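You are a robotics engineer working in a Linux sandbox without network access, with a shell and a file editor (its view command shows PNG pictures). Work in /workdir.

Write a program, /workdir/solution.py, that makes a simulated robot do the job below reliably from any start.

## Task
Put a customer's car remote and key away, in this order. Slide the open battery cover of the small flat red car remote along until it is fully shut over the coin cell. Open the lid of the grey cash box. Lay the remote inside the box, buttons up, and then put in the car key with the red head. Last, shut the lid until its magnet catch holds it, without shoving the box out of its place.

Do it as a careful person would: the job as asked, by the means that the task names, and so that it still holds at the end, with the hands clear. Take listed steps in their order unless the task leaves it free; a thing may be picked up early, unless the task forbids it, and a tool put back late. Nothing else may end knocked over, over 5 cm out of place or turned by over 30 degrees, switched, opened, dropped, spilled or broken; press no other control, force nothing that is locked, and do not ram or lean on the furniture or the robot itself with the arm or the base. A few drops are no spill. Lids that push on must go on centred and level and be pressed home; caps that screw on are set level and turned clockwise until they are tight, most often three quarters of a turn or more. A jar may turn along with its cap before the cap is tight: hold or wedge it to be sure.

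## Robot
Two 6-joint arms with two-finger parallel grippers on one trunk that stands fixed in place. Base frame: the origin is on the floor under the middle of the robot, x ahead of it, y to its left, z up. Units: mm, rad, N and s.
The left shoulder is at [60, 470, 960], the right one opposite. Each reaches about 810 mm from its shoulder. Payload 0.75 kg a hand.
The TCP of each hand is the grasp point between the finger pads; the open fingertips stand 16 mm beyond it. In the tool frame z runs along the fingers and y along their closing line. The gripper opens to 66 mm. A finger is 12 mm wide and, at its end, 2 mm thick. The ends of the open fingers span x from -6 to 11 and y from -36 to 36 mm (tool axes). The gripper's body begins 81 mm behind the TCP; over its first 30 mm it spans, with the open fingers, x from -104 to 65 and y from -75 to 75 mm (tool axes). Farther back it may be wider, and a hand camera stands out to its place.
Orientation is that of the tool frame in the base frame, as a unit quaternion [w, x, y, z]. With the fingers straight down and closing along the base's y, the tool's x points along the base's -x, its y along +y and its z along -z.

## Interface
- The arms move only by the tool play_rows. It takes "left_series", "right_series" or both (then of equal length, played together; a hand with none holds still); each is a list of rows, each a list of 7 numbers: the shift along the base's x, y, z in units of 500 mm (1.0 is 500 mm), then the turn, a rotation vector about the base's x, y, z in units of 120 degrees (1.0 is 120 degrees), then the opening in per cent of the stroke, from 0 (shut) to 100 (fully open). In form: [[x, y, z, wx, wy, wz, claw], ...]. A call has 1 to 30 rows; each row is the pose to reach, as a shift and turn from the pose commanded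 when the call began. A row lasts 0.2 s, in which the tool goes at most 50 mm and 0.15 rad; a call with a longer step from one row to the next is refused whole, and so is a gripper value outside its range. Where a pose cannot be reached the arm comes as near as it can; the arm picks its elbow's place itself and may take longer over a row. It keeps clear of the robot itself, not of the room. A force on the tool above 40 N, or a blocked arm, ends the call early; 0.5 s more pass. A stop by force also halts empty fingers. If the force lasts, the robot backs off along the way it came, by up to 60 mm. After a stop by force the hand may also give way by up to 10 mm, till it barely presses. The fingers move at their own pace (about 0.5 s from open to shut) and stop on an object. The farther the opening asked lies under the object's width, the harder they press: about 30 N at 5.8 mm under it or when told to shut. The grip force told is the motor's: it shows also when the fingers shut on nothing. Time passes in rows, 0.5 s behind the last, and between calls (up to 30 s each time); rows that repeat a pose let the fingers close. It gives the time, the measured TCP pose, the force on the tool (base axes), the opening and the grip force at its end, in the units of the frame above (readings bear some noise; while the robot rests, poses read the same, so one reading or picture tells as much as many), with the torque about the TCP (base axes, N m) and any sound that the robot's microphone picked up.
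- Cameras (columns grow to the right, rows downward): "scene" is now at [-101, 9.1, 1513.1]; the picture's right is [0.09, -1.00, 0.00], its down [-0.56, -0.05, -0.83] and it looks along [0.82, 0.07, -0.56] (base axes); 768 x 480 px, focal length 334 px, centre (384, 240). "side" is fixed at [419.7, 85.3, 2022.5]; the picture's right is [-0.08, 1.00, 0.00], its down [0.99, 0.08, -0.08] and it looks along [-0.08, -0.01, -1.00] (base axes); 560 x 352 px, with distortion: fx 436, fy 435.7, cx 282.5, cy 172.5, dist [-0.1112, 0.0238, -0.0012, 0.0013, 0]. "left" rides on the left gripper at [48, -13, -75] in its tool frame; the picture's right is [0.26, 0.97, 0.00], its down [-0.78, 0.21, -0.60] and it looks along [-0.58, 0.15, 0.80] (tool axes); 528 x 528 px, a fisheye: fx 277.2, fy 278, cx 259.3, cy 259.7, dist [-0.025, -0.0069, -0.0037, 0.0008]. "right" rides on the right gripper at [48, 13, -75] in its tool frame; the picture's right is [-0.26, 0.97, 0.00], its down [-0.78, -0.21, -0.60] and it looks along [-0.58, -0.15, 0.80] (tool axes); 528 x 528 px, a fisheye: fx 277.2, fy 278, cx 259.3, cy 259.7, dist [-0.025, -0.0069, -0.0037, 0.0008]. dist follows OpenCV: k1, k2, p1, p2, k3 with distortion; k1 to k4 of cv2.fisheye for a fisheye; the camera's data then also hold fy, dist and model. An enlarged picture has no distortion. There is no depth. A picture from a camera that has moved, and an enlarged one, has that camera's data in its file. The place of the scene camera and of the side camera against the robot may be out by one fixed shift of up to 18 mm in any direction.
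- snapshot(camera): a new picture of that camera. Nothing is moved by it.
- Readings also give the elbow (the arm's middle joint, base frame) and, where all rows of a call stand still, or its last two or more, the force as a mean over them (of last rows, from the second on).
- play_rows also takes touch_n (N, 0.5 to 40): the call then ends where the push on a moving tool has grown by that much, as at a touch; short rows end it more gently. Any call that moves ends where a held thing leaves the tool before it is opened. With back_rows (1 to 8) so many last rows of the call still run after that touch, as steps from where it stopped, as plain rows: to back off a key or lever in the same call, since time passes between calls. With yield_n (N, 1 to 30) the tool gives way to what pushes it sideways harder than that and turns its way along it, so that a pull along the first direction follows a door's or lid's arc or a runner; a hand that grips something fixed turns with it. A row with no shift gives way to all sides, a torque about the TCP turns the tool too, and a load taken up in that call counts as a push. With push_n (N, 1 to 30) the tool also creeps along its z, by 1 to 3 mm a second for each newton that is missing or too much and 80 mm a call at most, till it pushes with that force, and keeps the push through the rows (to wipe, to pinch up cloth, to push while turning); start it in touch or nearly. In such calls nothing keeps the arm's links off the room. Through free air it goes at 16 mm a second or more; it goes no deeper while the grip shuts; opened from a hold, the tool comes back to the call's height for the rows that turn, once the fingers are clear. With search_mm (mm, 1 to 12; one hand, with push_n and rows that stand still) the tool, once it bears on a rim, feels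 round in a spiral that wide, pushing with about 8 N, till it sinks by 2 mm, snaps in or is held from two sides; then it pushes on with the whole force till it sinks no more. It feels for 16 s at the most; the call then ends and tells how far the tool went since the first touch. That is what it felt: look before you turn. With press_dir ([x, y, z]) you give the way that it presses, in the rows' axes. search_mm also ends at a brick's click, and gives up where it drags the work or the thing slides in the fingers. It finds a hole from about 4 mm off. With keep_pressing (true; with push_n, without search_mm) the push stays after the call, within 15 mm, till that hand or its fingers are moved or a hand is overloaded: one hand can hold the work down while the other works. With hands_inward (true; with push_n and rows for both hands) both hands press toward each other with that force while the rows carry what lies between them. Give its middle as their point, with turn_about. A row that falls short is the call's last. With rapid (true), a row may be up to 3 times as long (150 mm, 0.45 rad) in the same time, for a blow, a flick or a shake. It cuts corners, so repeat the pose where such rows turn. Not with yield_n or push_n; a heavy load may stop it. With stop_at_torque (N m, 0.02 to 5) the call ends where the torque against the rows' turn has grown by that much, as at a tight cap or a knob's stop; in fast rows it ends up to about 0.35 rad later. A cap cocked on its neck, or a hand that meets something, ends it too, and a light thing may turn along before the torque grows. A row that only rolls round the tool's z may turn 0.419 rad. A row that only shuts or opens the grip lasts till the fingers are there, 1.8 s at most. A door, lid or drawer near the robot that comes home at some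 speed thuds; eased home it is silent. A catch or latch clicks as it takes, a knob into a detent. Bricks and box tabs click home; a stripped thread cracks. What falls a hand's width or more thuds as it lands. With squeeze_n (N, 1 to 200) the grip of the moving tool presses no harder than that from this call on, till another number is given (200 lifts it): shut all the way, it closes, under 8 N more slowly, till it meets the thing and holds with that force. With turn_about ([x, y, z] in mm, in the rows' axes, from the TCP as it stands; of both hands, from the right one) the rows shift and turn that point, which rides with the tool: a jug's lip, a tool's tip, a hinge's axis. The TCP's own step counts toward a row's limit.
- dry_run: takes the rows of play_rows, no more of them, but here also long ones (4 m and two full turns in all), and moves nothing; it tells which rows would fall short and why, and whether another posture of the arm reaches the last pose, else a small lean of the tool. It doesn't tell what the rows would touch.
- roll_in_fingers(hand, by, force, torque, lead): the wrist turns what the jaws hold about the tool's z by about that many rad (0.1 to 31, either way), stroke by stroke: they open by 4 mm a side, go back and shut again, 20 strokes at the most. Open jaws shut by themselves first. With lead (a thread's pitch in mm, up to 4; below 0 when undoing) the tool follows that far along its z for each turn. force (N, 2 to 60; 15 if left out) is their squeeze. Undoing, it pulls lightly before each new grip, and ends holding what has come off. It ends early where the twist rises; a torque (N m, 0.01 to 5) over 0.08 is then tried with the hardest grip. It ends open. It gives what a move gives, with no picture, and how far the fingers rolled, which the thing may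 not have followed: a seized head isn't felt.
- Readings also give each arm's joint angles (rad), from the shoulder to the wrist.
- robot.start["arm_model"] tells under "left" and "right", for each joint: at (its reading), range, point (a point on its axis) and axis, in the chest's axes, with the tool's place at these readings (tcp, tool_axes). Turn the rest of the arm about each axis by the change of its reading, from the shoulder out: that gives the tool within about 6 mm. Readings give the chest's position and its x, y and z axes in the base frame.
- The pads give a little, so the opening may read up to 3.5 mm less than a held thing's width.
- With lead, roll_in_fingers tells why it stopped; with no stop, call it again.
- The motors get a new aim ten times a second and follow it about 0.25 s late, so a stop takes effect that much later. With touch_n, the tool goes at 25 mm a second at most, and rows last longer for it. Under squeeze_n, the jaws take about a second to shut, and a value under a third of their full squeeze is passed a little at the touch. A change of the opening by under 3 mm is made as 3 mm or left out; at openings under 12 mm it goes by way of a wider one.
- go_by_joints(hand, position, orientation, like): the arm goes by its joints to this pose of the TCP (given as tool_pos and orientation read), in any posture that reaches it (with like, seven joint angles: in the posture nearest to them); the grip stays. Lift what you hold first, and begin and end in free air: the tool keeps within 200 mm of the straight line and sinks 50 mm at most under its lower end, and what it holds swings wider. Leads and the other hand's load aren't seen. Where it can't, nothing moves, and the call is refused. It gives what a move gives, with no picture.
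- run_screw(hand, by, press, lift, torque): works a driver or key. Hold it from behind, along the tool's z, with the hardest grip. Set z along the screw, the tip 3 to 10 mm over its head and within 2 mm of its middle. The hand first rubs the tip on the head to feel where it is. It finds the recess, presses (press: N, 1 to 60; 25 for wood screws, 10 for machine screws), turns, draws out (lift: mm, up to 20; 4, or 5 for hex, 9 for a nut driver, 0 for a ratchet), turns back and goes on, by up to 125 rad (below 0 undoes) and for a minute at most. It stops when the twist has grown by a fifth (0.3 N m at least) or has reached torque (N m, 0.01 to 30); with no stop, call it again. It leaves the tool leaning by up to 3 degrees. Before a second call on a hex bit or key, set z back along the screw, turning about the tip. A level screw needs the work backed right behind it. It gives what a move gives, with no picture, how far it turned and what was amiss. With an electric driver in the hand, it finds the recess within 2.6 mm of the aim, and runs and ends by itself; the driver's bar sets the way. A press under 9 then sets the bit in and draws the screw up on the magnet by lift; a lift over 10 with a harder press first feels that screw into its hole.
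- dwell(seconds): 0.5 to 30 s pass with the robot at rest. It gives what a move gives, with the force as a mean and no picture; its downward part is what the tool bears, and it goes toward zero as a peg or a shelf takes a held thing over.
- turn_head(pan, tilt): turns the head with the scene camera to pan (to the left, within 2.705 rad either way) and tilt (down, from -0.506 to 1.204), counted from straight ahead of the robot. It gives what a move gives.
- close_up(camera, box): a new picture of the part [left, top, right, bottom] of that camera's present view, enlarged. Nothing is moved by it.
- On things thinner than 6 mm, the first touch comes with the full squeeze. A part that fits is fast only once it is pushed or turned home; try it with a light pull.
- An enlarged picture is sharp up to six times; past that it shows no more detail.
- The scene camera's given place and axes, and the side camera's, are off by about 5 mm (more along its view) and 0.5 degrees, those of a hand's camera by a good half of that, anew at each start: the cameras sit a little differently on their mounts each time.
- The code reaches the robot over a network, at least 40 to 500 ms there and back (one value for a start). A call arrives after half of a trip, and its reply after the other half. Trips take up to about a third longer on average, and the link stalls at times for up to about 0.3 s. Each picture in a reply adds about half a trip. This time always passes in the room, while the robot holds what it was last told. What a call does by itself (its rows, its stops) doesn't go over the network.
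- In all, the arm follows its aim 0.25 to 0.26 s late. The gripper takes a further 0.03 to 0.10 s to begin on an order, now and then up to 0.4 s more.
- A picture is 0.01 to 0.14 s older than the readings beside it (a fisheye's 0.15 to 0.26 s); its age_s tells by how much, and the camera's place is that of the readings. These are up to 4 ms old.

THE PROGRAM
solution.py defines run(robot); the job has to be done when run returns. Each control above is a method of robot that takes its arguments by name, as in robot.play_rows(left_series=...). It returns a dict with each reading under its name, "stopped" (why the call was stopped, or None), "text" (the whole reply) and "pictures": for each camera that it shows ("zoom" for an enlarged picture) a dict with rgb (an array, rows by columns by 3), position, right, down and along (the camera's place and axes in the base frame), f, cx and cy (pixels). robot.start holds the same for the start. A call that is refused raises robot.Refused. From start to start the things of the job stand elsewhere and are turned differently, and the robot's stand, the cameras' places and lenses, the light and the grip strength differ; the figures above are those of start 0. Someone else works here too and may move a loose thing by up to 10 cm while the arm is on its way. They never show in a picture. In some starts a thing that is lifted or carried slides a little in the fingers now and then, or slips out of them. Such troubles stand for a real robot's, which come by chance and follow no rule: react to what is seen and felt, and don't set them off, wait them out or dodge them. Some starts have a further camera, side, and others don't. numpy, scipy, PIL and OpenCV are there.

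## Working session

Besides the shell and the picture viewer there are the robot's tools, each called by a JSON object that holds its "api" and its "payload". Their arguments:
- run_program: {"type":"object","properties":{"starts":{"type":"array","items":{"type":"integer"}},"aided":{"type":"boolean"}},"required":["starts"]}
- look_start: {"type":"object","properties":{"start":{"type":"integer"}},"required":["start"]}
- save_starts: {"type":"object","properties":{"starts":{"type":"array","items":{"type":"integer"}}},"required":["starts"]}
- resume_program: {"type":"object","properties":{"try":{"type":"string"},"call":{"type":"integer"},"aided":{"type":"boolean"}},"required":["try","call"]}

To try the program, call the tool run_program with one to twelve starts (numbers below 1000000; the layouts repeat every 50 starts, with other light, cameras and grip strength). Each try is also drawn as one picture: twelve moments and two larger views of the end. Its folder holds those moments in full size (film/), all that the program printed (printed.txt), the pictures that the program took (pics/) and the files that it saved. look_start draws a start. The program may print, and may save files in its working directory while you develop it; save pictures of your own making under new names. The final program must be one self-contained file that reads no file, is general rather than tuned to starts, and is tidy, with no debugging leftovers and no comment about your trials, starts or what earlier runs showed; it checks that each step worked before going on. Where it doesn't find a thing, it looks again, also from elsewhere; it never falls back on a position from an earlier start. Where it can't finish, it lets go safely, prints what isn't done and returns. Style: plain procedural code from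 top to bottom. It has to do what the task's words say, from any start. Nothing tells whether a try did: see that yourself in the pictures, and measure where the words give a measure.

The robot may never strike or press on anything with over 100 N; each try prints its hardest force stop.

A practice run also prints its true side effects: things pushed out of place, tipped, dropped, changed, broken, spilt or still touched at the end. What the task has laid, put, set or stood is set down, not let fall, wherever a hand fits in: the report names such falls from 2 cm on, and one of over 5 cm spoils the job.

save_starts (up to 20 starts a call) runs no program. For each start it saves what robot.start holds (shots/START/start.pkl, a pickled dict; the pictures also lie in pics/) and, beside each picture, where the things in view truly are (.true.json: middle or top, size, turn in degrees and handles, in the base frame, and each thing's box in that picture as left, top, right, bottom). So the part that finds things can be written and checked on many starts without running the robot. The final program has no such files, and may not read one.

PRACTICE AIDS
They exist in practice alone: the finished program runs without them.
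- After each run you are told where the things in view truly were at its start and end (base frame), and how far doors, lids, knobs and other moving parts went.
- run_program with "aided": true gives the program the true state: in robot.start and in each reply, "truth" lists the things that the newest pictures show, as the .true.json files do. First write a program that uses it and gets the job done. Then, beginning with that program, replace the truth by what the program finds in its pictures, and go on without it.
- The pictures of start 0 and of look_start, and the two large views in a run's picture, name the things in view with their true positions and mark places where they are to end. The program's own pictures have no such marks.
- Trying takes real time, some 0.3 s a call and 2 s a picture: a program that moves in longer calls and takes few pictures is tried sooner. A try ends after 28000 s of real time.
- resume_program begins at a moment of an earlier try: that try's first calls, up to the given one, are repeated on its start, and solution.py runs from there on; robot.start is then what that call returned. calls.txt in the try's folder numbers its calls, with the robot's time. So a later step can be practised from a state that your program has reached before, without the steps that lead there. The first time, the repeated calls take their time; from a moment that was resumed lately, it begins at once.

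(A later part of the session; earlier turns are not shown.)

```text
truly, at the start (base frame, mm): red car remote battery cover middle [384.0, -208.0, 894.0], slid to 24.0 (shut 0.0, open 24.0); cash box lid middle [445.0, -29.0, 956.0], turned to -0.0 degrees (shut 0.0, open 105.0); red car remote middle [384.0, -209.0, 886.0], turned -161.0 degrees; car key middle [346.0, 129.0, 883.0], turned -140.0 degrees; blister pack middle [450.0, 469.0, 884.0], turned -87.0 degrees; blister pack middle [451.0, 559.0, 884.0], turned -91.0 degrees; blister pack middle [451.0, 379.0, 884.0], turned -88.0 degrees; access card middle [497.0, -422.0, 883.0], turned -91.0 degrees; access card middle [497.0, -318.0, 883.0], turned -91.0 degrees; card tray middle [530.0, -370.0, 886.0], turned -90.0 degrees; coin cell middle [391.0, -230.0, 890.0], turned -161.0 degrees; access card middle [563.0, -422.0, 883.0], turned -89.0 degrees; battery pack middle [520.0, -670.0, 906.0], turned -82.0 degrees; red car remote unlock button middle [367.0, -189.0, 896.0], slid to -0.0 (shut 0.0, open 2.0); red car remote lock button middle [385.0, -183.0, 896.0], slid to -0.0 (shut 0.0, open 2.0); access card middle [563.0, -318.0, 883.0], turned -90.0 degrees
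truly, at the end (base frame, mm): red car remote battery cover middle [420.0, -57.0, 898.0], slid to 0.0 (shut 0.0, open 24.0); cash box lid middle [441.0, -24.0, 956.0], turned to -0.0 degrees (shut 0.0, open 105.0); red car remote middle [442.0, -54.0, 890.0], turned 97.0 degrees; car key middle [494.0, 12.0, 887.0], turned -166.0 degrees; blister pack middle [450.0, 469.0, 884.0], turned -87.0 degrees; blister pack middle [451.0, 559.0, 884.0], turned -91.0 degrees; blister pack middle [451.0, 379.0, 884.0], turned -88.0 degrees; access card middle [497.0, -422.0, 883.0], turned -91.0 degrees; access card middle [497.0, -318.0, 883.0], turned -91.0 degrees; card tray middle [530.0, -370.0, 886.0], turned -90.0 degrees; access card middle [563.0, -422.0, 883.0], turned -89.0 degrees; battery pack middle [520.0, -670.0, 906.0], turned -82.0 degrees; access card middle [563.0, -318.0, 883.0], turned -90.0 degrees; battery pack middle [510.0, -780.0, 906.0], turned -95.0 degrees
truly, parts that move: red car remote battery cover slides from 0 (shut) to 24 (open) mm: 24 at the start, -0 to 24 on the way, 0 at the end; cash box lid turns from 0 (shut) to 105 (open) degrees: -0 at the start, -0 to 105 on the way, -0 at the end; red car remote unlock button slides from 0 (shut) to 2 (open) mm: -0 at the start, -0 to -0 on the way, -0 at the end; red car remote lock button slides from 0 (shut) to 2 (open) mm: -0 at the start, -0 to -0 on the way, -0 at the end; electronics bench cards drawer slides from 0 (shut) to 330 (open) mm: 0 at the start, 0 to 0 on the way, 0 at the end; label printer print button slides from 0 (shut) to 2 (open) mm: -0 at the start, -0 to -0 on the way, -0 at the end; label printer lid turns from 0 (shut) to 100 (open) degrees: -0 at the start, -0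 to -0 on the way, -0 at the end
38 cover 23.8 24.0; 52 cover 3.9 4.0; 70 HEARD thud; 77 cover -0.5 0.0; 80 == shut-bat True [445 -31 -167]; 116 hold_box r True 0 lid -0.0; 136 break_catch l True 1 lid 21.9; 150 ajar 23 lid 24.2; 190 == open-box True [456 -41 -168]; 246 carry remote r c5 True; 246 == layi-rem True [462 -25 -173]; 304 carry key r c8 True; 304 == putt-key True [459 -30 -171]; 351 HEARD click; 366 == shut-box True [449 -20 -173]; 410 move_box off [-3.7  5.3] 1.2; 410 == leav-box True [442 -26 -166]

start 89: the program ran to its end; ended at 351 s after 172 calls; force stops 0; side effects: none; picture: runs/060_start89/film.png
truly, at the start (base frame, mm): red car remote battery cover middle [443.0, -233.0, 894.0], slid to 24.0 (shut 0.0, open 24.0); cash box lid middle [443.0, 28.0, 956.0], turned to -0.0 degrees (shut 0.0, open 105.0); red car remote middle [444.0, -233.0, 886.0], turned -76.0 degrees; car key middle [563.0, 211.0, 883.0], turned -39.0 degrees; blister pack middle [451.0, 509.0, 884.0], turned -91.0 degrees; blister pack middle [450.0, 419.0, 884.0], turned -87.0 degrees; blister pack middle [451.0, 329.0, 884.0], turned -88.0 degrees; access card middle [497.0, -472.0, 883.0], turned -91.0 degrees; access card middle [497.0, -368.0, 883.0], turned -91.0 degrees; card tray middle [530.0, -420.0, 886.0], turned -90.0 degrees; red car remote unlock button middle [423.0, -248.0, 896.0], slid to -0.0 (shut 0.0, open 2.0); red car remote lock button middle [418.0, -230.0, 896.0], slid to -0.0 (shut 0.0, open 2.0); access card middle [563.0, -472.0, 883.0], turned -89.0 degrees; access card middle [563.0, -368.0, 883.0], turned -90.0 degrees; coin cell middle [465.0, -228.0, 890.0], turned -76.0 degrees; battery pack middle [520.0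, -720.0, 906.0], turned -82.0 degrees
truly, at the end (base frame, mm): red car remote battery cover middle [388.0, 54.0, 898.0], slid to 0.0 (shut 0.0, open 24.0); cash box lid middle [444.0, 31.0, 956.0], turned to -0.0 degrees (shut 0.0, open 105.0); red car remote middle [411.0, 54.0, 890.0], turned 89.0 degrees; car key middle [510.0, -6.0, 887.0], turned -29.0 degrees; blister pack middle [451.0, 509.0, 884.0], turned -91.0 degrees; blister pack middle [450.0, 419.0, 884.0], turned -87.0 degrees; access card middle [497.0, -472.0, 883.0], turned -91.0 degrees; blister pack middle [451.0, 329.0, 884.0], turned -88.0 degrees; access card middle [497.0, -368.0, 883.0], turned -91.0 degrees; card tray middle [530.0, -420.0, 886.0], turned -90.0 degrees; access card middle [563.0, -472.0, 883.0], turned -89.0 degrees; access card middle [563.0, -368.0, 883.0], turned -90.0 degrees; battery pack middle [520.0, -720.0, 906.0], turned -82.0 degrees; key record middle [450.0, 780.0, 880.0], its own corners [[336.0, 648.0, 880.0], [545.0, 633.0, 880.0], [564.0, 912.0, 880.0], [355.0, 927.0, 880.0]], 100% lying open
truly, parts that move: red car remote battery cover slides from 0 (shut) to 24 (open) mm: 24 at the start, 0 to 24 on the way, 0 at the end; cash box lid turns from 0 (shut) to 105 (open) degrees: -0 at the start, -0 to 105 on the way, -0 at the end; red car remote unlock button slides from 0 (shut) to 2 (open) mm: -0 at the start, -0 to -0 on the way, -0 at the end; red car remote lock button slides from 0 (shut) to 2 (open) mm: -0 at the start, -0 to -0 on the way, -0 at the end; label printer print button slides from 0 (shut) to 2 (open) mm: -0 at the start, -0 to -0 on the way, -0 at the end; electronics bench cards drawer slides from 0 (shut) to 330 (open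) mm: 0 at the start, 0 to 0 on the way, 0 at the end; heat sealer arm turns from 0 (shut) to 28 (open) degrees: -0 at the start, -0 to -0 on the way, -0 at the end; label printer lid turns from 0 (shut) to 100 (open) degrees: -0 at the start, -0 to -0 on the way, -0 at the end
31 cover 24.2 24.0; 41 cover 4.7 4.7; 52 STOP stopped in row 2 (right hand): the held thing left the tool; the commanded pose is now the; 52 HEARD thud; 58 cover -0.2 0.0; 60 == shut-bat True [443 26 172]; 91 hold_box r True 0 lid -0.0; 108 break_catch l True 1 lid 20.7; 121 ajar 22 lid 22.6; 158 == open-box True [454 8 175]; 205 carry remote r c6 True; 205 == layi-rem True [454 8 175]; 249 carry key l c3 True; 249 == putt-key True [454 8 175]; 261 sight#36 box NONE q0.18 lid105 d [0. 0. 0.] tilt [0. 0. 0.] tip [178.8 133.4 261.9]; 261 == shut-box False [454 8 175]; 296 HEARD click; 315 == shut-box True [451 21 171]; 351 move_box off [0.6 3.1] -1.1; 351 == leav-box True [444 29 171]

start 90: the program ran to its end; ended at 367 s after 180 calls; force stops 0; side effects: none; picture: runs/060_start90/film.png
truly, at the start (base frame, mm): red car remote battery cover middle [367.0, -109.0, 894.0], slid to 24.0 (shut 0.0, open 24.0); cash box lid middle [518.0, 80.0, 956.0], turned to -0.0 degrees (shut 0.0, open 105.0); red car remote middle [366.0, -109.0, 886.0], turned 74.0 degrees; car key middle [529.0, 293.0, 883.0], turned -81.0 degrees; blister pack middle [451.0, 429.0, 884.0], turned -88.0 degrees; blister pack middle [450.0, 519.0, 884.0], turned -87.0 degrees; blister pack middle [451.0, 609.0, 884.0], turned -91.0 degrees; access card middle [497.0, -372.0, 883.0], turned -91.0 degrees; battery pack middle [520.0, -620.0, 906.0], turned -82.0 degrees; card tray middle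 [530.0, -320.0, 886.0], turned -90.0 degrees; access card middle [563.0, -372.0, 883.0], turned -89.0 degrees; access card middle [497.0, -268.0, 883.0], turned -91.0 degrees; battery pack middle [510.0, -730.0, 906.0], turned -95.0 degrees; access card middle [563.0, -268.0, 883.0], turned -90.0 degrees; red car remote lock button middle [387.0, -125.0, 896.0], slid to -0.0 (shut 0.0, open 2.0)
truly, at the end (base frame, mm): red car remote battery cover middle [512.0, 64.0, 898.0], slid to 0.0 (shut 0.0, open 24.0); cash box lid middle [519.0, 77.0, 956.0], turned to -0.0 degrees (shut 0.0, open 105.0); red car remote middle [516.0, 42.0, 890.0], turned 11.0 degrees; car key middle [518.0, 131.0, 887.0], turned -9.0 degrees; blister pack middle [451.0, 429.0, 884.0], turned -88.0 degrees; blister pack middle [450.0, 519.0, 884.0], turned -87.0 degrees; blister pack middle [451.0, 609.0, 884.0], turned -91.0 degrees; access card middle [497.0, -372.0, 883.0], turned -91.0 degrees; battery pack middle [520.0, -620.0, 906.0], turned -82.0 degrees; card tray middle [530.0, -320.0, 886.0], turned -90.0 degrees; access card middle [563.0, -372.0, 883.0], turned -89.0 degrees; access card middle [497.0, -268.0, 883.0], turned -91.0 degrees; battery pack middle [510.0, -730.0, 906.0], turned -95.0 degrees; access card middle [563.0, -268.0, 883.0], turned -90.0 degrees
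truly, parts that move: red car remote battery cover slides from 0 (shut) to 24 (open) mm: 24 at the start, 0 to 24 on the way, 0 at the end; cash box lid turns from 0 (shut) to 105 (open) degrees: -0 at the start, -0 to 105 on the way, -0 at the end; red car remote lock button slides from 0 (shut) to 2 (open) mm: -0 at the start, -0 to -0 on the way, -0 at the end; red car remote unlock button slides from 0 (shut) to 2 (open) mm: -0 at the start, -0 to -0 on the way, -0 at the end; label printer print button slides from 0 (shut) to 2 (open) mm: -0 at the start, -0 to -0 on the way, -0 at the end; label printer lid turns from 0 (shut) to 100 (open) degrees: -0 at the start, -0 to -0 on the way, -0 at the end; electronics bench cards drawer slides from 0 (shut) to 330 (open) mm: 0 at the start, 0 to 0 on the way, 0 at the end; heat sealer arm turns from 0 (shut) to 28 (open) degrees: -0 at the start, -0 to -0 on the way, -0 at the end
31 cover 24.7 24.0; 43 cover 3.4 4.0; 57 HEARD thud; 65 cover 0.5 0.0; 67 == shut-bat True [520 80 -90]; 93 hold_box l True 0 lid -0.0; 140 break_catch r True 3 lid 17.8; 154 ajar 20 lid 20.9; 198 == open-box True [527 71 -89]; 241 carry remote l c4 True; 241 == layi-rem True [527 71 -89]; 291 carry key l c1 True; 291 == putt-key True [527 70 -89]; 328 HEARD click; 338 == shut-box True [522 71 -87]; 367 move_box off [ 1.  -2.5] 1.0; 367 == leav-box True [521 77 -89]

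start 91: the program ran to its end; ended at 368 s after 182 calls; force stops 0; side effects: none; picture: runs/060_start91/film.png
truly, at the start (base frame, mm): red car remote battery cover middle [382.0, -150.0, 894.0], slid to 24.0 (shut 0.0, open 24.0); cash box lid middle [465.0, -17.0, 956.0], turned to -0.0 degrees (shut 0.0, open 105.0); red car remote middle [380.0, -150.0, 886.0], turned 90.0 degrees; car key middle [449.0, 197.0, 883.0], turned 44.0 degrees; blister pack middle [451.0, 429.0, 884.0], turned -88.0 degrees; blister pack middle [450.0, 519.0, 884.0], turned -87.0 degrees; blister pack middle [451.0, 609.0, 884.0], turned -91.0 degrees; access card middle [497.0, -372.0, 883.0], turned -91.0 degrees; battery pack middle [520.0, -620.0, 906.0], turned -82.0 degrees; card tray middle [530.0, -320.0, 886.0], turned -90.0 degrees; access card middle [563.0, -372.0, 883.0], turned -89.0 degrees; access card middle [497.0, -268.0, 883.0], turned -91.0 degrees; red car remote lock button middle [404.0, -159.0, 896.0], slid to -0.0 (shut 0.0, open 2.0); coin cell middle [358.0, -150.0, 890.0], turned 90.0 degrees; battery pack middle [510.0, -730.0, 906.0], turned -95.0 degrees; access card middle [563.0, -268.0, 883.0], turned -90.0 degrees
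truly, at the end (base frame, mm): red car remote battery cover middle [469.0, -5.0, 898.0], slid to 0.0 (shut 0.0, open 24.0); cash box lid middle [467.0, -16.0, 956.0], turned to -0.0 degrees (shut 0.0, open 105.0); red car remote middle [492.0, -4.0, 890.0], turned 92.0 degrees; car key middle [406.0, -6.0, 887.0], turned -85.0 degrees; blister pack middle [451.0, 429.0, 884.0], turned -88.0 degrees; blister pack middle [450.0, 519.0, 884.0], turned -87.0 degrees; blister pack middle [451.0, 609.0, 884.0], turned -91.0 degrees; access card middle [497.0, -372.0, 883.0], turned -91.0 degrees; battery pack middle [520.0, -620.0, 906.0], turned -82.0 degrees; card tray middle [530.0, -320.0, 886.0], turned -90.0 degrees; access card middle [563.0, -372.0, 883.0], turned -89.0 degrees; access card middle [497.0, -268.0, 883.0], turned -91.0 degrees; battery pack middle [510.0, -730.0, 906.0], turned -95.0 degrees; access card middle [563.0, -268.0, 883.0], turned -90.0 degrees
truly, parts that move: red car remote battery cover slides from 0 (shut) to 24 (open) mm: 24 at the start, -0 to 24 on the way, 0 at the end; cash box lid turns from 0 (shut) to 105 (open) degrees: -0 at the start, -0 to 105 on the way, -0 at the end; red car remote lock button slides from 0 (shut) to 2 (open) mm: -0 at the start, -0 to -0 on the way, -0 at the end; red car remote unlock button slides from 0 (shut) to 2 (open) mm: -0 at the start, -0 to -0 on the way, -0 at the end; label printer print button slides from 0 (shut) to 2 (open) mm: -0 at the start, -0 to -0 on the way, -0 at the end; electronics bench cards drawer slides from 0 (shut) to 330 (open) mm: 0 at the start, 0 to 0 on the way, 0 at the end; label printer lid turns from 0 (shut) to 100 (open) degrees: -0 at the start, -0 to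 -0 on the way, -0 at the end; heat sealer arm turns from 0 (shut) to 28 (open) degrees: -0 at the start, -0 to -0 on the way, -0 at the end
30 cover 24.8 24.0; 40 cover 3.1 3.9; 52 HEARD thud; 58 cover 0.5 0.0; 60 == shut-bat True [465 -19 173]; 93 drag remote r c4 True; 125 hold_box r True 0 lid -0.0; 142 break_catch l True 1 lid 17.5; 155 ajar 19 lid 19.6; 192 == open-box True [474 -33 173]; 233 carry remote r c5 True; 233 == layi-rem True [474 -34 173]; 283 carry key l c3 True; 283 == putt-key True [476 -34 172]; 313 HEARD click; 332 == shut-box True [477 -29 171]; 367 move_box off [1.8 0.7] -0.5; 367 == leav-box True [467 -18 173]

start 92: the program ran to its end; ended at 357 s after 168 calls; force stops 0; side effects: none; picture: runs/060_start92/film.png
truly, at the start (base frame, mm): red car remote battery cover middle [413.0, -159.0, 894.0], slid to 24.0 (shut 0.0, open 24.0); cash box lid middle [491.0, 52.0, 956.0], turned to -0.0 degrees (shut 0.0, open 105.0); red car remote middle [413.0, -160.0, 886.0], turned 168.0 degrees; car key middle [533.0, 294.0, 883.0], turned -41.0 degrees; blister pack middle [501.0, 429.0, 884.0], turned -88.0 degrees; blister pack middle [500.0, 519.0, 884.0], turned -87.0 degrees; blister pack middle [501.0, 609.0, 884.0], turned -91.0 degrees; access card middle [547.0, -372.0, 883.0], turned -91.0 degrees; battery pack middle [570.0, -620.0, 906.0], turned -82.0 degrees; coin cell middle [408.0, -182.0, 890.0], turned 168.0 degrees; card tray middle [580.0, -320.0, 886.0], turned -90.0 degrees; access card middle [547.0, -268.0, 883.0], turned -91.0 degrees; access card middle [613.0, -372.0, 883.0], turned -89.0 degrees; red car remote unlock button middle [409.0, -135.0, 896.0], slid to -0.0 (shut 0.0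, open 2.0); red car remote lock button middle [427.0, -138.0, 896.0], slid to -0.0 (shut 0.0, open 2.0); battery pack middle [560.0, -730.0, 906.0], turned -95.0 degrees
truly, at the end (base frame, mm): red car remote battery cover middle [455.0, 3.0, 898.0], slid to 0.0 (shut 0.0, open 24.0); cash box lid middle [495.0, 53.0, 956.0], turned to -0.0 degrees (shut 0.0, open 105.0); red car remote middle [461.0, 25.0, 890.0], turned 162.0 degrees; cash box top [497.0, 52.0, 884.0], turned -118.0 degrees; car key middle [532.0, 103.0, 887.0], turned -18.0 degrees; blister pack middle [501.0, 429.0, 884.0], turned -88.0 degrees; blister pack middle [500.0, 519.0, 884.0], turned -87.0 degrees; blister pack middle [501.0, 609.0, 884.0], turned -91.0 degrees; access card middle [547.0, -372.0, 883.0], turned -91.0 degrees; battery pack middle [570.0, -620.0, 906.0], turned -82.0 degrees; card tray middle [580.0, -320.0, 886.0], turned -90.0 degrees; access card middle [547.0, -268.0, 883.0], turned -91.0 degrees; access card middle [613.0, -372.0, 883.0], turned -89.0 degrees
truly, parts that move: red car remote battery cover slides from 0 (shut) to 24 (open) mm: 24 at the start, -0 to 24 on the way, 0 at the end; cash box lid turns from 0 (shut) to 105 (open) degrees: -0 at the start, -0 to 105 on the way, -0 at the end; red car remote unlock button slides from 0 (shut) to 2 (open) mm: -0 at the start, -0 to -0 on the way, -0 at the end; red car remote lock button slides from 0 (shut) to 2 (open) mm: -0 at the start, -0 to -0 on the way, -0 at the end; label printer print button slides from 0 (shut) to 2 (open) mm: -0 at the start, -0 to -0 on the way, -0 at the end; electronics bench cards drawer slides from 0 (shut) to 330 (open) mm: 0 at the start, 0 to 0 on the way,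 0 at the end; heat sealer arm turns from 0 (shut) to 28 (open) degrees: -0 at the start, -0 to -0 on the way, -0 at the end; label printer lid turns from 0 (shut) to 100 (open) degrees: -0 at the start, -0 to -0 on the way, -0 at the end
37 cover 24.3 24.0; 48 cover 4.1 4.0; 61 HEARD thud; 67 cover -0.2 0.0; 69 == shut-bat True [493 51 -117]; 101 hold_box r True 0 lid -0.0; 126 break_catch l True 1 lid 20.8; 142 ajar 22 lid 22.9; 186 == open-box True [510 53 -117]; 225 carry remote r c2 True; 225 == layi-rem True [509 53 -118]; 278 carry key l c2 True; 278 == putt-key True [509 54 -118]; 316 HEARD click; 329 == shut-box True [505 56 -119]; 356 move_box off [4.2 0.8] -0.4; 356 == leav-box True [497 52 -118]

start 93: the program ran to its end; ended at 676 s after 312 calls; force stops 0; side effects: none; picture: runs/060_start93/film.png
truly, at the start (base frame, mm): red car remote battery cover middle [455.0, -207.0, 894.0], slid to 24.0 (shut 0.0, open 24.0); cash box lid middle [429.0, -8.0, 956.0], turned to -0.0 degrees (shut 0.0, open 105.0); red car remote middle [453.0, -207.0, 886.0], turned 92.0 degrees; car key middle [524.0, 225.0, 883.0], turned -133.0 degrees; blister pack middle [450.0, 470.0, 884.0], turned -87.0 degrees; blister pack middle [450.0, 560.0, 884.0], turned -90.0 degrees; blister pack middle [451.0, 379.0, 884.0], turned -88.0 degrees; coin cell middle [431.0, -207.0, 890.0], turned 92.0 degrees; red car remote unlock button middle [477.0, -197.0, 896.0], slid to -0.0 (shut 0.0, open 2.0); red car remote lock button middle [477.0, -216.0, 896.0], slid to -0.0 (shut 0.0, open 2.0); cash box middle [431.0, -7.0, 906.0], turned -48.0 degrees; access card middle [497.0, -318.0, 883.0], turned -91.0 degrees; card tray middle [530.0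, -370.0, 886.0], turned -90.0 degrees; access card middle [563.0, -318.0, 883.0], turned -90.0 degrees; access card middle [497.0, -422.0, 883.0], turned -91.0 degrees
truly, at the end (base frame, mm): red car remote battery cover middle [394.0, -2.0, 898.0], slid to 0.0 (shut 0.0, open 24.0); cash box lid middle [426.0, -11.0, 956.0], turned to -0.0 degrees (shut 0.0, open 105.0); red car remote middle [411.0, 13.0, 890.0], turned 132.0 degrees; cash box top [428.0, -10.0, 884.0], turned -48.0 degrees; car key middle [471.0, -57.0, 887.0], turned -48.0 degrees; blister pack middle [450.0, 470.0, 884.0], turned -87.0 degrees; blister pack middle [450.0, 560.0, 884.0], turned -90.0 degrees; blister pack middle [451.0, 379.0, 884.0], turned -88.0 degrees; access card middle [497.0, -422.0, 883.0], turned -91.0 degrees; access card middle [497.0, -318.0, 883.0], turned -91.0 degrees; card tray middle [530.0, -370.0, 886.0], turned -90.0 degrees; access card middle [563.0, -422.0, 883.0], turned -89.0 degrees; battery pack middle [520.0, -670.0, 906.0], turned -82.0 degrees; access card middle [563.0, -318.0, 883.0], turned -90.0 degrees
truly, parts that move: red car remote battery cover slides from 0 (shut) to 24 (open) mm: 24 at the start, -0 to 24 on the way, 0 at the end; cash box lid turns from 0 (shut) to 105 (open) degrees: -0 at the start, -0 to 105 on the way, -0 at the end; red car remote unlock button slides from 0 (shut) to 2 (open) mm: -0 at the start, -0 to -0 on the way, -0 at the end; red car remote lock button slides from 0 (shut) to 2 (open) mm: -0 at the start, -0 to -0 on the way, -0 at the end; label printer print button slides from 0 (shut) to 2 (open) mm: -0 at the start, -0 to -0 on the way, -0 at the end; electronics bench cards drawer slides from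 0 (shut) to 330 (open) mm: 0 at the start, 0 to 0 on the way, 0 at the end; heat sealer arm turns from 0 (shut) to 28 (open) degrees: -0 at the start, -0 to -0 on the way, -0 at the end; label printer lid turns from 0 (shut) to 100 (open) degrees: -0 at the start, -0 to -0 on the way, -0 at the end
36 cover 24.6 24.0; 47 cover 4.4 4.1; 58 HEARD thud; 64 cover 0.0 0.0; 66 == shut-bat True [431 -7 -48]; 98 hold_box l True 0 lid -0.0; 123 break_catch r True 1 lid -0.0; 141 ajar 0 lid -0.0; 148 == open-box False [449 0 -47]; 199 hold_box l True 1 lid -0.0; 226 break_catch r True 2 lid 0.1; 240 sight#31 box NONE q0.38 lid15 d [0. 0. 0.] tilt [0. 0. 0.] tip [-174.9  -15.5  180.5]; 245 == open-box False [471 8 -46]; 295 hold_box l True 2 lid -0.0; 321 break_catch r True 3 lid 0.1; 335 sight#39 box NONE q0.39 lid14 d [0. 0. 0.] tilt [0. 0. 0.] tip [-165.1  -10.9  192. ]; 341 == open-box False [489 13 -45]; 389 hold_box l True 3 lid -0.0; 414 break_catch r True 4 lid 20.9; 432 ajar 23 lid 23.6; 475 == open-box True [502 15 -46]; 515 carry remote r c3 True; 515 == layi-rem True [502 16 -46]; 551 drag key l c4 True; 598 carry key l c3 True; 598 == putt-key True [502 16 -46]; 631 HEARD click; 643 == shut-box True [499 14 -45]; 676 move_box off [-2.8 -2.8] 0.0; 676 == leav-box True [428 -10 -48]
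```

```bash
cd /workdir; ls; wc -l src/*.py; cat mkdev.sh; ls runs | tail -15
```

```text
__pycache__
dev
mk.sh
mkdev.sh
mkres.sh
pics
runs
shots
solution.py
src
start0
tab.py
v
  128 src/a_head.py
  290 src/b_arm.py
  347 src/c_see.py
  165 src/d_find.py
  235 src/e_1move.py
   61 src/e_2cover.py
  237 src/e_3lid.py
   35 src/e_4stow.py
   63 src/e_5job.py
 1561 total
#!/bin/sh
cat src/[a-e]_*.py > solution.py; echo "ONLY = ($1,)" >> solution.py; cat dev/harness.py >> solution.py; python3 -m py_compile solution.py
057_start79
058_start74
059_start74
060_start129
060_start82
060_start84
060_start85
060_start86
060_start87
060_start88
060_start89
060_start90
060_start91
060_start92
060_start93
```

```bash
cd /workdir; cat src/a_head.py src/b_arm.py
```

```text
"""Shut the remote's battery cover, lay remote and key in the cash box, shut the box.

Units are mm, rad and N. The pose of a hand is that of the point midway between its
fingertips. The pose of a thing is the middle of its underside and its axes.
"""
import itertools
import re
from types import SimpleNamespace

import cv2
import numpy as np
from scipy.ndimage import gaussian_filter, gaussian_filter1d, map_coordinates
from scipy.optimize import least_squares
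from scipy.spatial.transform import Rotation

EX, EY, UP = np.eye(3)
DEG = np.pi / 180
NO_FORCE, NO_LOAD = np.zeros(3), np.zeros((0, 4))
HANDS = ("left", "right")
OTHER = {"left": "right", "right": "left"}

# The arms. Joint angles are: swing, upper arm from upright, elbow, forearm roll, wrist, tool roll.
SHOULDER = {"left": np.array([60.0, 470, 960]), "right": np.array([60.0, -470, 960])}
UPPER_ARM, FOREARM, WRIST_TO_TCP = 305.9, 300.0, 200.0
JOINT_LOW = np.array([-2.9, -1.2, 0.3, -2.9, 0.25, -2.97])
JOINT_HIGH = np.array([2.9, 1.39, 2.75, 2.9, 2.12, 2.97])
STIFFNESS = np.array([150.0, 150, 270, 40, 40, 20]) * 1000
HOME = np.array([0.0, -0.14, 1.39, 0.0, 1.89, 0.0])
STROKE = 66.0

# A finger and the rest of the hand as balls (x, y, z, radius) in tool axes, from the fingertip.
FINGER_BALLS = np.array([
    (3.5, 1, -1.5, 1.5), (-3.5, 1, -1.5, 1.5), (4, 4, -15, 4.5), (-6, 4, -15, 4.5), (4, 8, -30, 8), (-8, 8, -30, 8),
    (10, 11, -50, 11), (-11, 11, -50, 11), (16, 13, -70, 12), (-16, 13, -70, 12), (11, 13, -88, 12), (-11, 13, -88, 12)])
HAND_BALLS = np.array(
    [(x, y, -109, 14) for x in (-12, 10) for y in (-62, -37, -12, 12, 37, 62)]
    + [(x, y, z, r) for x, z, r in ((54, -100, 13), (33, -104, 7), (-82, -150, 15), (-103, -139, 15)) for y in (-12, 12)]
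    + [(-52, 0, -148, 16), (-3, 0, -145, 32), (-3, 0, -185, 32), (0, 0, -216, 35)], float)
FOREARM_BALLS = np.array([(50, 40), (100, 40), (150, 28), (200, 28), (250, 30), (300, 40)], float)

# The bench and the things. The box's y points to its hinge, the remote's to its coin cell,
# the key's x along its blade from the middle of its head.
BENCH = 880.0
BOX_X, BOX_Y, RIM, LID_TOP, FLOOR = 125.0, 84.0, 53.5, 80.0, 4.0
HINGE = np.array([0.0, 86.5, 54.0])
LID_STOP = 105 * DEG
TAB_X, TAB_Z = 35.0, 56.0
LOCK, LOCK_RADIUS = np.array([0.0, -86, 31.5]), 10.8
HEIGHT = {"remote": 13.0, "key": 7.0}
WIDTH = {"remote": 40.0, "key": 26.0, "box": 9.0}
BLOCK = {"remote": ((0, -5, 9), (20, 45, 9)), "key": ((20, 0, 3.5), (39, 13, 3.5))}

# How the lid is worked: the press on the rim, the angle at which the hands take over from each other,
# and how far the fingers reach in past its side edge.
HOLD_FORCE, AJAR, CAGE_DEPTH = 16.0, 20 * DEG, 32.0

# The height to which things are lifted, how much lower than read they may hang on their way,
# and what a detour has to save in the costs of the plans.
CARRY, SAG, DETOUR = 78.0, 22.0, 6.0

# How far a thing may be shifted (mm) and turned (rad) against a hand's readings: at first, and once it has been sighted.
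UNSIGHTED, SIGHTED = np.array([12, 12, 8, 0.05, 0.05, 0.07]), np.array([5, 5, 3, 0.025, 0.025, 0.04])

S = SimpleNamespace()


class Stuck(Exception):
    """A step that can't be finished."""


# ---------------------------------------------------------------- geometry

def vec(*values):
    return np.array(values, float)


def norm(v):
    return np.linalg.norm(v, axis=-1)


def unit(v):
    return v / (norm(v)[..., None] + 1e-12)


def turn(rotvec):
    return Rotation.from_rotvec(rotvec).as_matrix()


def rotvec_of(axes):
    return Rotation.from_matrix(axes).as_rotvec()


def about(axis, angle):
    """Rotation matrices about the x, y or z axis (0, 1 or 2), for any shape of angle."""
    i, j = (axis + 1) % 3, (axis + 2) % 3
    m = np.zeros(np.shape(angle) + (3, 3))
    m[..., axis, axis] = 1
    m[..., i, i] = m[..., j, j] = np.cos(angle)
    m[..., j, i] = np.sin(angle)
    m[..., i, j] = -np.sin(angle)
    return m


def apply(axes, v):
    return (axes @ np.asarray(v, float)[..., None])[..., 0]


def tool_axes(along, closing):
    """Tool axes with the fingers along one direction, closing as near as can be along another."""
    z = unit(along)
    y = unit(closing - z * np.sum(z * closing, -1, keepdims=True))
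    return np.stack(np.broadcast_arrays(np.cross(y, z), y, z), -1)


def yaw_of(axes):
    return np.arctan2(axes[1, 0] - axes[0, 1], axes[0, 0] + axes[1, 1])


def on_lid(points, angle):
    """Where points of the shut lid lie in the box's frame with the lid opened by angle."""
    return HINGE + apply(about(0, -np.asarray(angle)), np.asarray(points, float) - HINGE)


def combinations(*choices):
    """One array for each of the choices, which together run through all combinations."""
    return np.array(list(itertools.product(*choices)), float).T


# ---------------------------------------------------------------- moving the arms

def joints_for(hand, tip, axes):
    """Joint angles for fingertip poses; where one is out of reach the elbow comes out straight."""
    wrist = tip - apply(axes, S.tip[hand] + WRIST_TO_TCP * UP) - SHOULDER[hand]
    swing = np.arctan2(wrist[..., 1], wrist[..., 0])
    lean = np.arctan2(norm(wrist[..., :2]), wrist[..., 2])
    d = np.clip(norm(wrist), 10, UPPER_ARM + FOREARM - 0.05)
    upper = lean - np.arccos((UPPER_ARM ** 2 + d * d - FOREARM ** 2) / (2 * UPPER_ARM * d))
    lower = lean + np.arccos((FOREARM ** 2 + d * d - UPPER_ARM ** 2) / (2 * FOREARM * d))
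    m = about(1, -lower) @ about(2, -swing) @ axes
    return np.stack([swing, upper, lower - upper, np.arctan2(m[..., 1, 2], m[..., 0, 2]),
                     np.arccos(np.clip(m[..., 2, 2], -1, 1)), np.arctan2(m[..., 2, 1], -m[..., 2, 0])], -1)


def links(hand, q):
    """Elbow, wrist and tool axes at these joint angles."""
    base = about(2, q[..., 0])
    lower = base @ about(1, q[..., 1] + q[..., 2])
    elbow = SHOULDER[hand] + UPPER_ARM * (base @ about(1, q[..., 1]))[..., 2]
    return elbow, elbow + FOREARM * lower[..., 2], lower @ about(2, q[..., 3]) @ about(1, q[..., 4]) @ about(2, q[..., 5])


def pose_at(hand, q):
    _, wrist, axes = links(hand, q)
    return wrist + apply(axes, S.tip[hand] + WRIST_TO_TCP * UP), axes


def tcp_pose(hand, tip, axes):
    return tip - axes @ S.tip[hand], axes


def read_pose(hand):
    w, x, y, z = S.reply[hand + "_orientation"]
    axes = Rotation.from_quat([x, y, z, w]).as_matrix()
    return vec(*S.reply[hand + "_tool_pos"]) + axes @ S.tip[hand], axes


def read_tip(hand):
    return read_pose(hand)[0]


def read_joints(hand):
    return joints_for(hand, *read_pose(hand))


def read_width(hand):
    return S.reply[hand + "_width"]


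def between(start, goals, step, turn_step):
    """Poses (tip, axes, opening) through the goals, no farther apart than the steps."""
    poses = []
    for goal in goals:
        (p, axes, width), (p2, axes2, width2) = start, goal
        w = rotvec_of(axes2 @ axes.T)
        n = int(max(norm(p2 - p) / step, norm(w) / turn_step)) + 1
        poses += [(p + (p2 - p) * k, turn(w * k) @ axes, width + (width2 - width) * k) for k in np.arange(1, n + 1) / n]
        start = goal
    return poses


def play(hand, joints, widths, hold, rapid):
    """Commands these joint angles and openings, one a row. False if the robot stopped early."""
    pace = 3 if rapid else 1
    poses = between(S.command[hand], zip(*tcp_pose(hand, *pose_at(hand, joints)), widths), 48 * pace, 0.145 * pace)
    poses += poses[-1:] * hold
    while poses:
        p0, axes0, _ = begun = S.command[hand]
        count = 1
        while count < min(30, len(poses)) and norm(rotvec_of(poses[count][1] @ axes0.T)) < 2:
            count += 1
        part, poses = poses[:count], poses[count:]
        rows = [np.r_[(p - p0) / 500, rotvec_of(a @ axes0.T) / (120 * DEG), min(100 * w / STROKE, 100) * (w > 12)].tolist()
                for p, a, w in part]
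        S.reply = S.robot.play_rows(**{hand + "_series": rows}, rapid=rapid)
        S.heard += " " + str(S.reply.get("heard"))
        S.command[hand] = part[-1]
        short = re.search(r"out of reach.*?row (\d+).*?short by ([\d.]+) mm", S.reply["text"])
        if S.reply["stopped"] and "commanded pose" in S.reply["stopped"]:
            for each in HANDS:
                S.command[each], S.force[each] = (*tcp_pose(each, *read_pose(each)), S.command[each][2]), NO_FORCE
            return False
        if short:
            last, (p, axes, width) = ([begun] + part)[int(short[1]) - 1:int(short[1]) + 1]
            S.command[hand] = (p - float(short[2]) * unit(p - last[0]), axes, width)
            return False
    return True


def give(hand, q, force):
    """How far the soft joints must be commanded past q for the fingertips to push with force."""
    moved = pose_at(hand, q[..., None, :] + 1e-4 * np.eye(6))[0] - pose_at(hand, q)[0][..., None, :]
    return apply(moved / 1e-4, force) / STIFFNESS


def learn_lag(hand, before, command, direction, moving):
    """Updates each joint's sag and friction from where it came to rest (a Kalman step)."""
    lag, spread = S.lag[hand]
    now = read_joints(hand)
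    travelled = np.abs(now - before)
    for j in range(6):
        spread[j] += np.diag([(0.01 * travelled[[1, 2, 4, j]].sum()) ** 2 + 1e-7, 1e-7])
        if moving[j] and direction[j] * (now[j] - before[j]) > 0.006:
            h = vec(1, -direction[j])
            gain = spread[j] @ h / (h @ spread[j] @ h + 2e-6)
            lag[j] += gain * np.clip(now[j] - command[j] - h @ lag[j], -0.015, 0.015)
            spread[j] -= np.outer(gain, h @ spread[j])


def follow(hand, joints, widths, force=None, hold=1, rapid=False):
    """Runs through joint angles, commanding past them for sag, friction and the force wanted.

    Without a force the move is taken to be through free air, and the lag is learnt from it.
    """
    lag = S.lag[hand][0]
    before = read_joints(hand)
    joints = np.unwrap(np.vstack([before, joints]), axis=0)[1:]
    change = joints - np.vstack([before, before, before, joints])[:len(joints)]
    direction = np.sign(change) * (np.abs(change) > 0.001)
    wanted = NO_FORCE if force is None else force
    share = np.minimum(np.arange(1, len(joints) + 1) / min(len(joints), 4), 1)[:, None]
    forces = S.force[hand] + (wanted - S.force[hand]) * share
    command = joints - lag[:, 0] + direction * lag[:, 1] + give(hand, joints, forces)
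    command = np.clip(command, JOINT_LOW - (0, 0, 0.18, 0.1, 0.2, 0.06), JOINT_HIGH + (0, 0.02, 0.05, 0.1, 0.06, 0.06))
    S.force[hand] = wanted
    done = play(hand, command, widths, hold, rapid)
    if done and force is None:
        learn_lag(hand, before, command[-1], direction[-1], np.abs(change[-1]) > 0.006)
    return done


def in_frame(hand):
    """The pose of a hand in the frame of the thing that it works on."""
    (place, frame), (tip, axes) = S.frame[hand], read_pose(hand)
    return (tip - place) @ frame, frame.T @ S.tilt[hand].T @ axes


def move(hand, goals, step, force=None, hold=1, turn_step=0.09):
    """Moves the fingertips in straight lines through goals (tip, axes, opening), step mm a row.

    Goals and force are given in the frame of the thing that the hand works on.
    """
    (place, frame), S.worked = S.frame[hand], True
    start = (*read_pose(hand), S.command[hand][2])
    goals = [(place + frame @ tip, S.tilt[hand] @ frame @ axes, width) for tip, axes, width in goals]
    tips, axes, widths = map(np.array, zip(*between(start, goals, step, turn_step)))
    return follow(hand, joints_for(hand, tips, axes), widths, None if force is None else frame @ force, hold, step > 50)


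def stay(hand, width, rows, force=NO_FORCE):
    """Keeps the fingertips where they are, with the joints relaxed, while opening and force change."""
    widths = np.linspace(S.command[hand][2], width, rows + 1)[1:]
    return follow(hand, np.tile(read_joints(hand), (rows, 1)), widths, S.frame[hand][1] @ force, 2)


def grip(hand, width, rows):
    """Changes the opening alone."""
    place, axes, before = S.command[hand]
    joints = joints_for(hand, place + axes @ S.tip[hand], axes)
    return play(hand, np.tile(joints, (rows, 1)), np.linspace(before, width, rows + 1)[1:], 2, False)


def shift(hand, by, step):
    """Moves the fingertips by a vector from where they are, out of whatever they touch."""
    tip, axes = in_frame(hand)
    return move(hand, [(tip + by, axes, S.command[hand][2])], step, NO_FORCE)


# ---------------------------------------------------------------- keeping clear

def arm_balls(hand, q, width):
    """Middles and radii of the balls that make up an arm, and how far each lies behind the fingertips."""
    elbow, wrist, axes = links(hand, q)
    balls = np.vstack([FINGER_BALLS, FINGER_BALLS * [1, -1, 1, 1], HAND_BALLS, S.load[hand]])
    side = np.r_[np.repeat([0.5, -0.5], len(FINGER_BALLS)), np.zeros(len(balls) - 2 * len(FINGER_BALLS))]
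    local = balls[:, :3] + np.asarray(width)[..., None, None] * side[:, None] * EY + S.tip[hand] + WRIST_TO_TCP * UP
    middles = wrist[..., None, :] + local @ np.swapaxes(axes, -1, -2)
    forearm = wrist[..., None, :] + FOREARM_BALLS[:, :1] * unit(elbow - wrist)[..., None, :]
    return (np.concatenate([middles, forearm], -2), np.r_[balls[:, 3], FOREARM_BALLS[:, 1]],
            np.r_[np.abs(balls[:, 2]), np.full(len(FOREARM_BALLS), 216.0)])


def blocks(lid=None, without=()):
    """What stands on the bench as blocks (middle, axes, half size), with the lid at this angle."""
    lid = S.lid if lid is None else lid
    found = [(vec(1000, 0, BENCH), np.eye(3), vec(290, 2000, 110))]
    for name, (place, axes) in S.things.items():
        if name in without:
            continue
        if name != "box":
            found.append((place + axes @ BLOCK[name][0], axes, vec(*BLOCK[name][1])))
            continue
        for side in (1, -1):
            found.append((place + axes @ vec(side * (BOX_X - 4), 0, RIM / 2), axes, vec(4, BOX_Y, RIM / 2)))
            found.append((place + axes @ vec(0, side * (BOX_Y - 4), RIM / 2), axes, vec(BOX_X, 4, RIM / 2)))
        for middle, half in (((0, 0, 67), (BOX_X, BOX_Y, 13)), ((0, 0, 85), (54, 4, 5)), ((0, -87, 60), (TAB_X, 4, 4))):
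            found.append((place + axes @ on_lid(middle, lid), axes @ about(0, -lid), vec(*half)))
    return found


def gap_to(points, obstacles):
    gap = np.full(points.shape[:-1], np.inf)
    for middle, axes, half in obstacles:
        beyond = np.abs((points - middle) @ axes) - half
        gap = np.minimum(gap, norm(np.maximum(beyond, 0)) + np.minimum(beyond.max(-1), 0))
    return gap


def clearance(hand, q, width, obstacles, other=None, touching=0.0):
    """The least gap round the arm, as a share of the gap that each of its parts should keep.

    The last touching mm of the fingers are left out; other is the other arm's joint angles.
    """
    middles, radii, behind = arm_balls(hand, q, width)
    gap = gap_to(middles, obstacles) - radii
    if other is not None:
        theirs, their_radii, _ = arm_balls(OTHER[hand], other, STROKE / 2)
        apart = np.sum(middles ** 2, -1)[..., None] - 2 * middles @ theirs.T + np.sum(theirs ** 2, -1)
        gap = np.minimum(gap, (np.sqrt(np.maximum(apart, 0)) - their_radii).min(-1) - radii - 12)
    above = middles[..., 2] - radii - BENCH - np.where(behind > 80, 6, -3)
    return (np.minimum(gap, above) / (3 + 0.09 * behind))[..., behind > touching].min(-1)


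def strain(q):
    """A cost for joint angles near their limits and for a stretched arm, very high past the limits."""
    inside = np.minimum(q - JOINT_LOW, JOINT_HIGH - q)
    cost = np.sum(np.maximum(0.3 - inside, 0) ** 2, -1) * 12 + np.maximum(1.1 - q[..., 2], 0) ** 2 * 8
    return cost + 100 * np.sum((inside < 0) * (1 - inside), -1)


def crowding(clear):
    """A cost for a small clearance, very high where the arm may well touch."""
    return np.maximum(1.6 - clear, 0) ** 2 * 2 + 100 * (clear < 0.3)


def joints_at(hand, name, tips, axes):
    """Joint angles for poses given in a thing's frame."""
    place, frame = S.things[name]
    return joints_for(hand, place + tips @ frame.T, frame @ axes)


def path_cost(hand, q, width, obstacles, other=None, touching=0.0):
    """Cost of runs of joint angles; the last but one axis runs along each."""
    cost = strain(q).max(-1) + 100 * (np.abs(np.diff(q, axis=-2)).max((-1, -2)) > 1.2)
    worth = cost < cost.min() + 30
    width = np.broadcast_to(width, q.shape[:-1])
    cost[worth] += crowding(clearance(hand, q[worth], width[worth], obstacles, other, touching).min(-1))
    cost[~worth] += 100
    return cost


def varied(cost):
    """Costs with some chance added after a failed attempt, so that the next goes another way."""
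    return cost + S.chance.random(np.shape(cost)) * min(S.attempt, 4)


def travel(hand, goal, width, obstacles=None):
    """Takes a hand through free air to these joint angles, bulging its way as far as is needed to keep clear."""
    start = read_joints(hand)
    swing, rise, draw, abrupt = combinations((0, -0.3, 0.3), (0, 0.1, 0.2, 0.35, 0.55, 0.8), (0, 0.3, 0.7), (2.5, 6))
    bulge = np.column_stack([swing, -rise - draw / 2, draw, 0 * draw, 0 * draw, 0 * draw])
    t = np.linspace(0, 1, 25)
    progress = np.clip(0.5 + (t - 0.5) * (1 + abrupt[:, None] / 20), 0, 1)
    ways = start + progress[..., None] * (goal - start) + np.minimum(abrupt[:, None] * np.minimum(t, 1 - t), 1)[..., None] * bulge[:, None]
    clear = clearance(hand, ways, width, obstacles or blocks(), read_joints(OTHER[hand]))
    crowded = np.maximum(np.minimum(3, np.minimum(clear[:, :1] + 12 * t, clear[:, -1:] + 12 * (1 - t))) - clear, 0) ** 2
    inside = np.all((ways[..., :3] > JOINT_LOW[:3]) & (ways[..., :3] < JOINT_HIGH[:3]) | (bulge[:, None, :3] == 0), (1, 2))
    way = ways[np.argmin(crowded.max(1) + 2 * rise + np.abs(swing) + draw + 100 * ~inside)]
    rows = np.r_[0, np.cumsum(np.max(np.abs(np.diff(way, axis=0)) / vec(0.07, 0.07, 0.09, 0.13, 0.13, 0.14), 1) + 1e-6)]
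    at = np.linspace(0, rows[-1], int(rows[-1] * (1.6 if len(S.load[hand]) else 1)) + 3)[1:]
    joints = np.column_stack([np.interp(at, rows, q) for q in way.T])
    return follow(hand, joints, np.linspace(S.command[hand][2], width, len(joints)), hold=2)


def go_home(hand):
    """Takes a hand out of the way, clear of the lid whether that is open or shut."""
    if np.abs(read_joints(hand) - HOME).max() > 0.1:
        travel(hand, HOME, STROKE, blocks() + blocks(0.0 if S.lid else None))
    tip, axes = pose_at(hand, HOME)
    if 25 < norm(read_tip(hand) - tip) < 120:
        place, (x, y, z, w) = tcp_pose(hand, tip, axes)[0], Rotation.from_matrix(axes).as_quat().tolist()
        S.reply = S.robot.go_by_joints(hand=hand, position=place.tolist(), orientation=[w, x, y, z])
        S.command[hand] = (place, axes, S.command[hand][2])


def approach(hand, name, tip, axes, width):
    """Travels to a pose in a thing's frame, and makes that the thing which the hand works on."""
    S.frame[hand], S.tilt[hand] = S.things[name], np.eye(3)
    return travel(hand, joints_at(hand, name, tip, axes), width)
```

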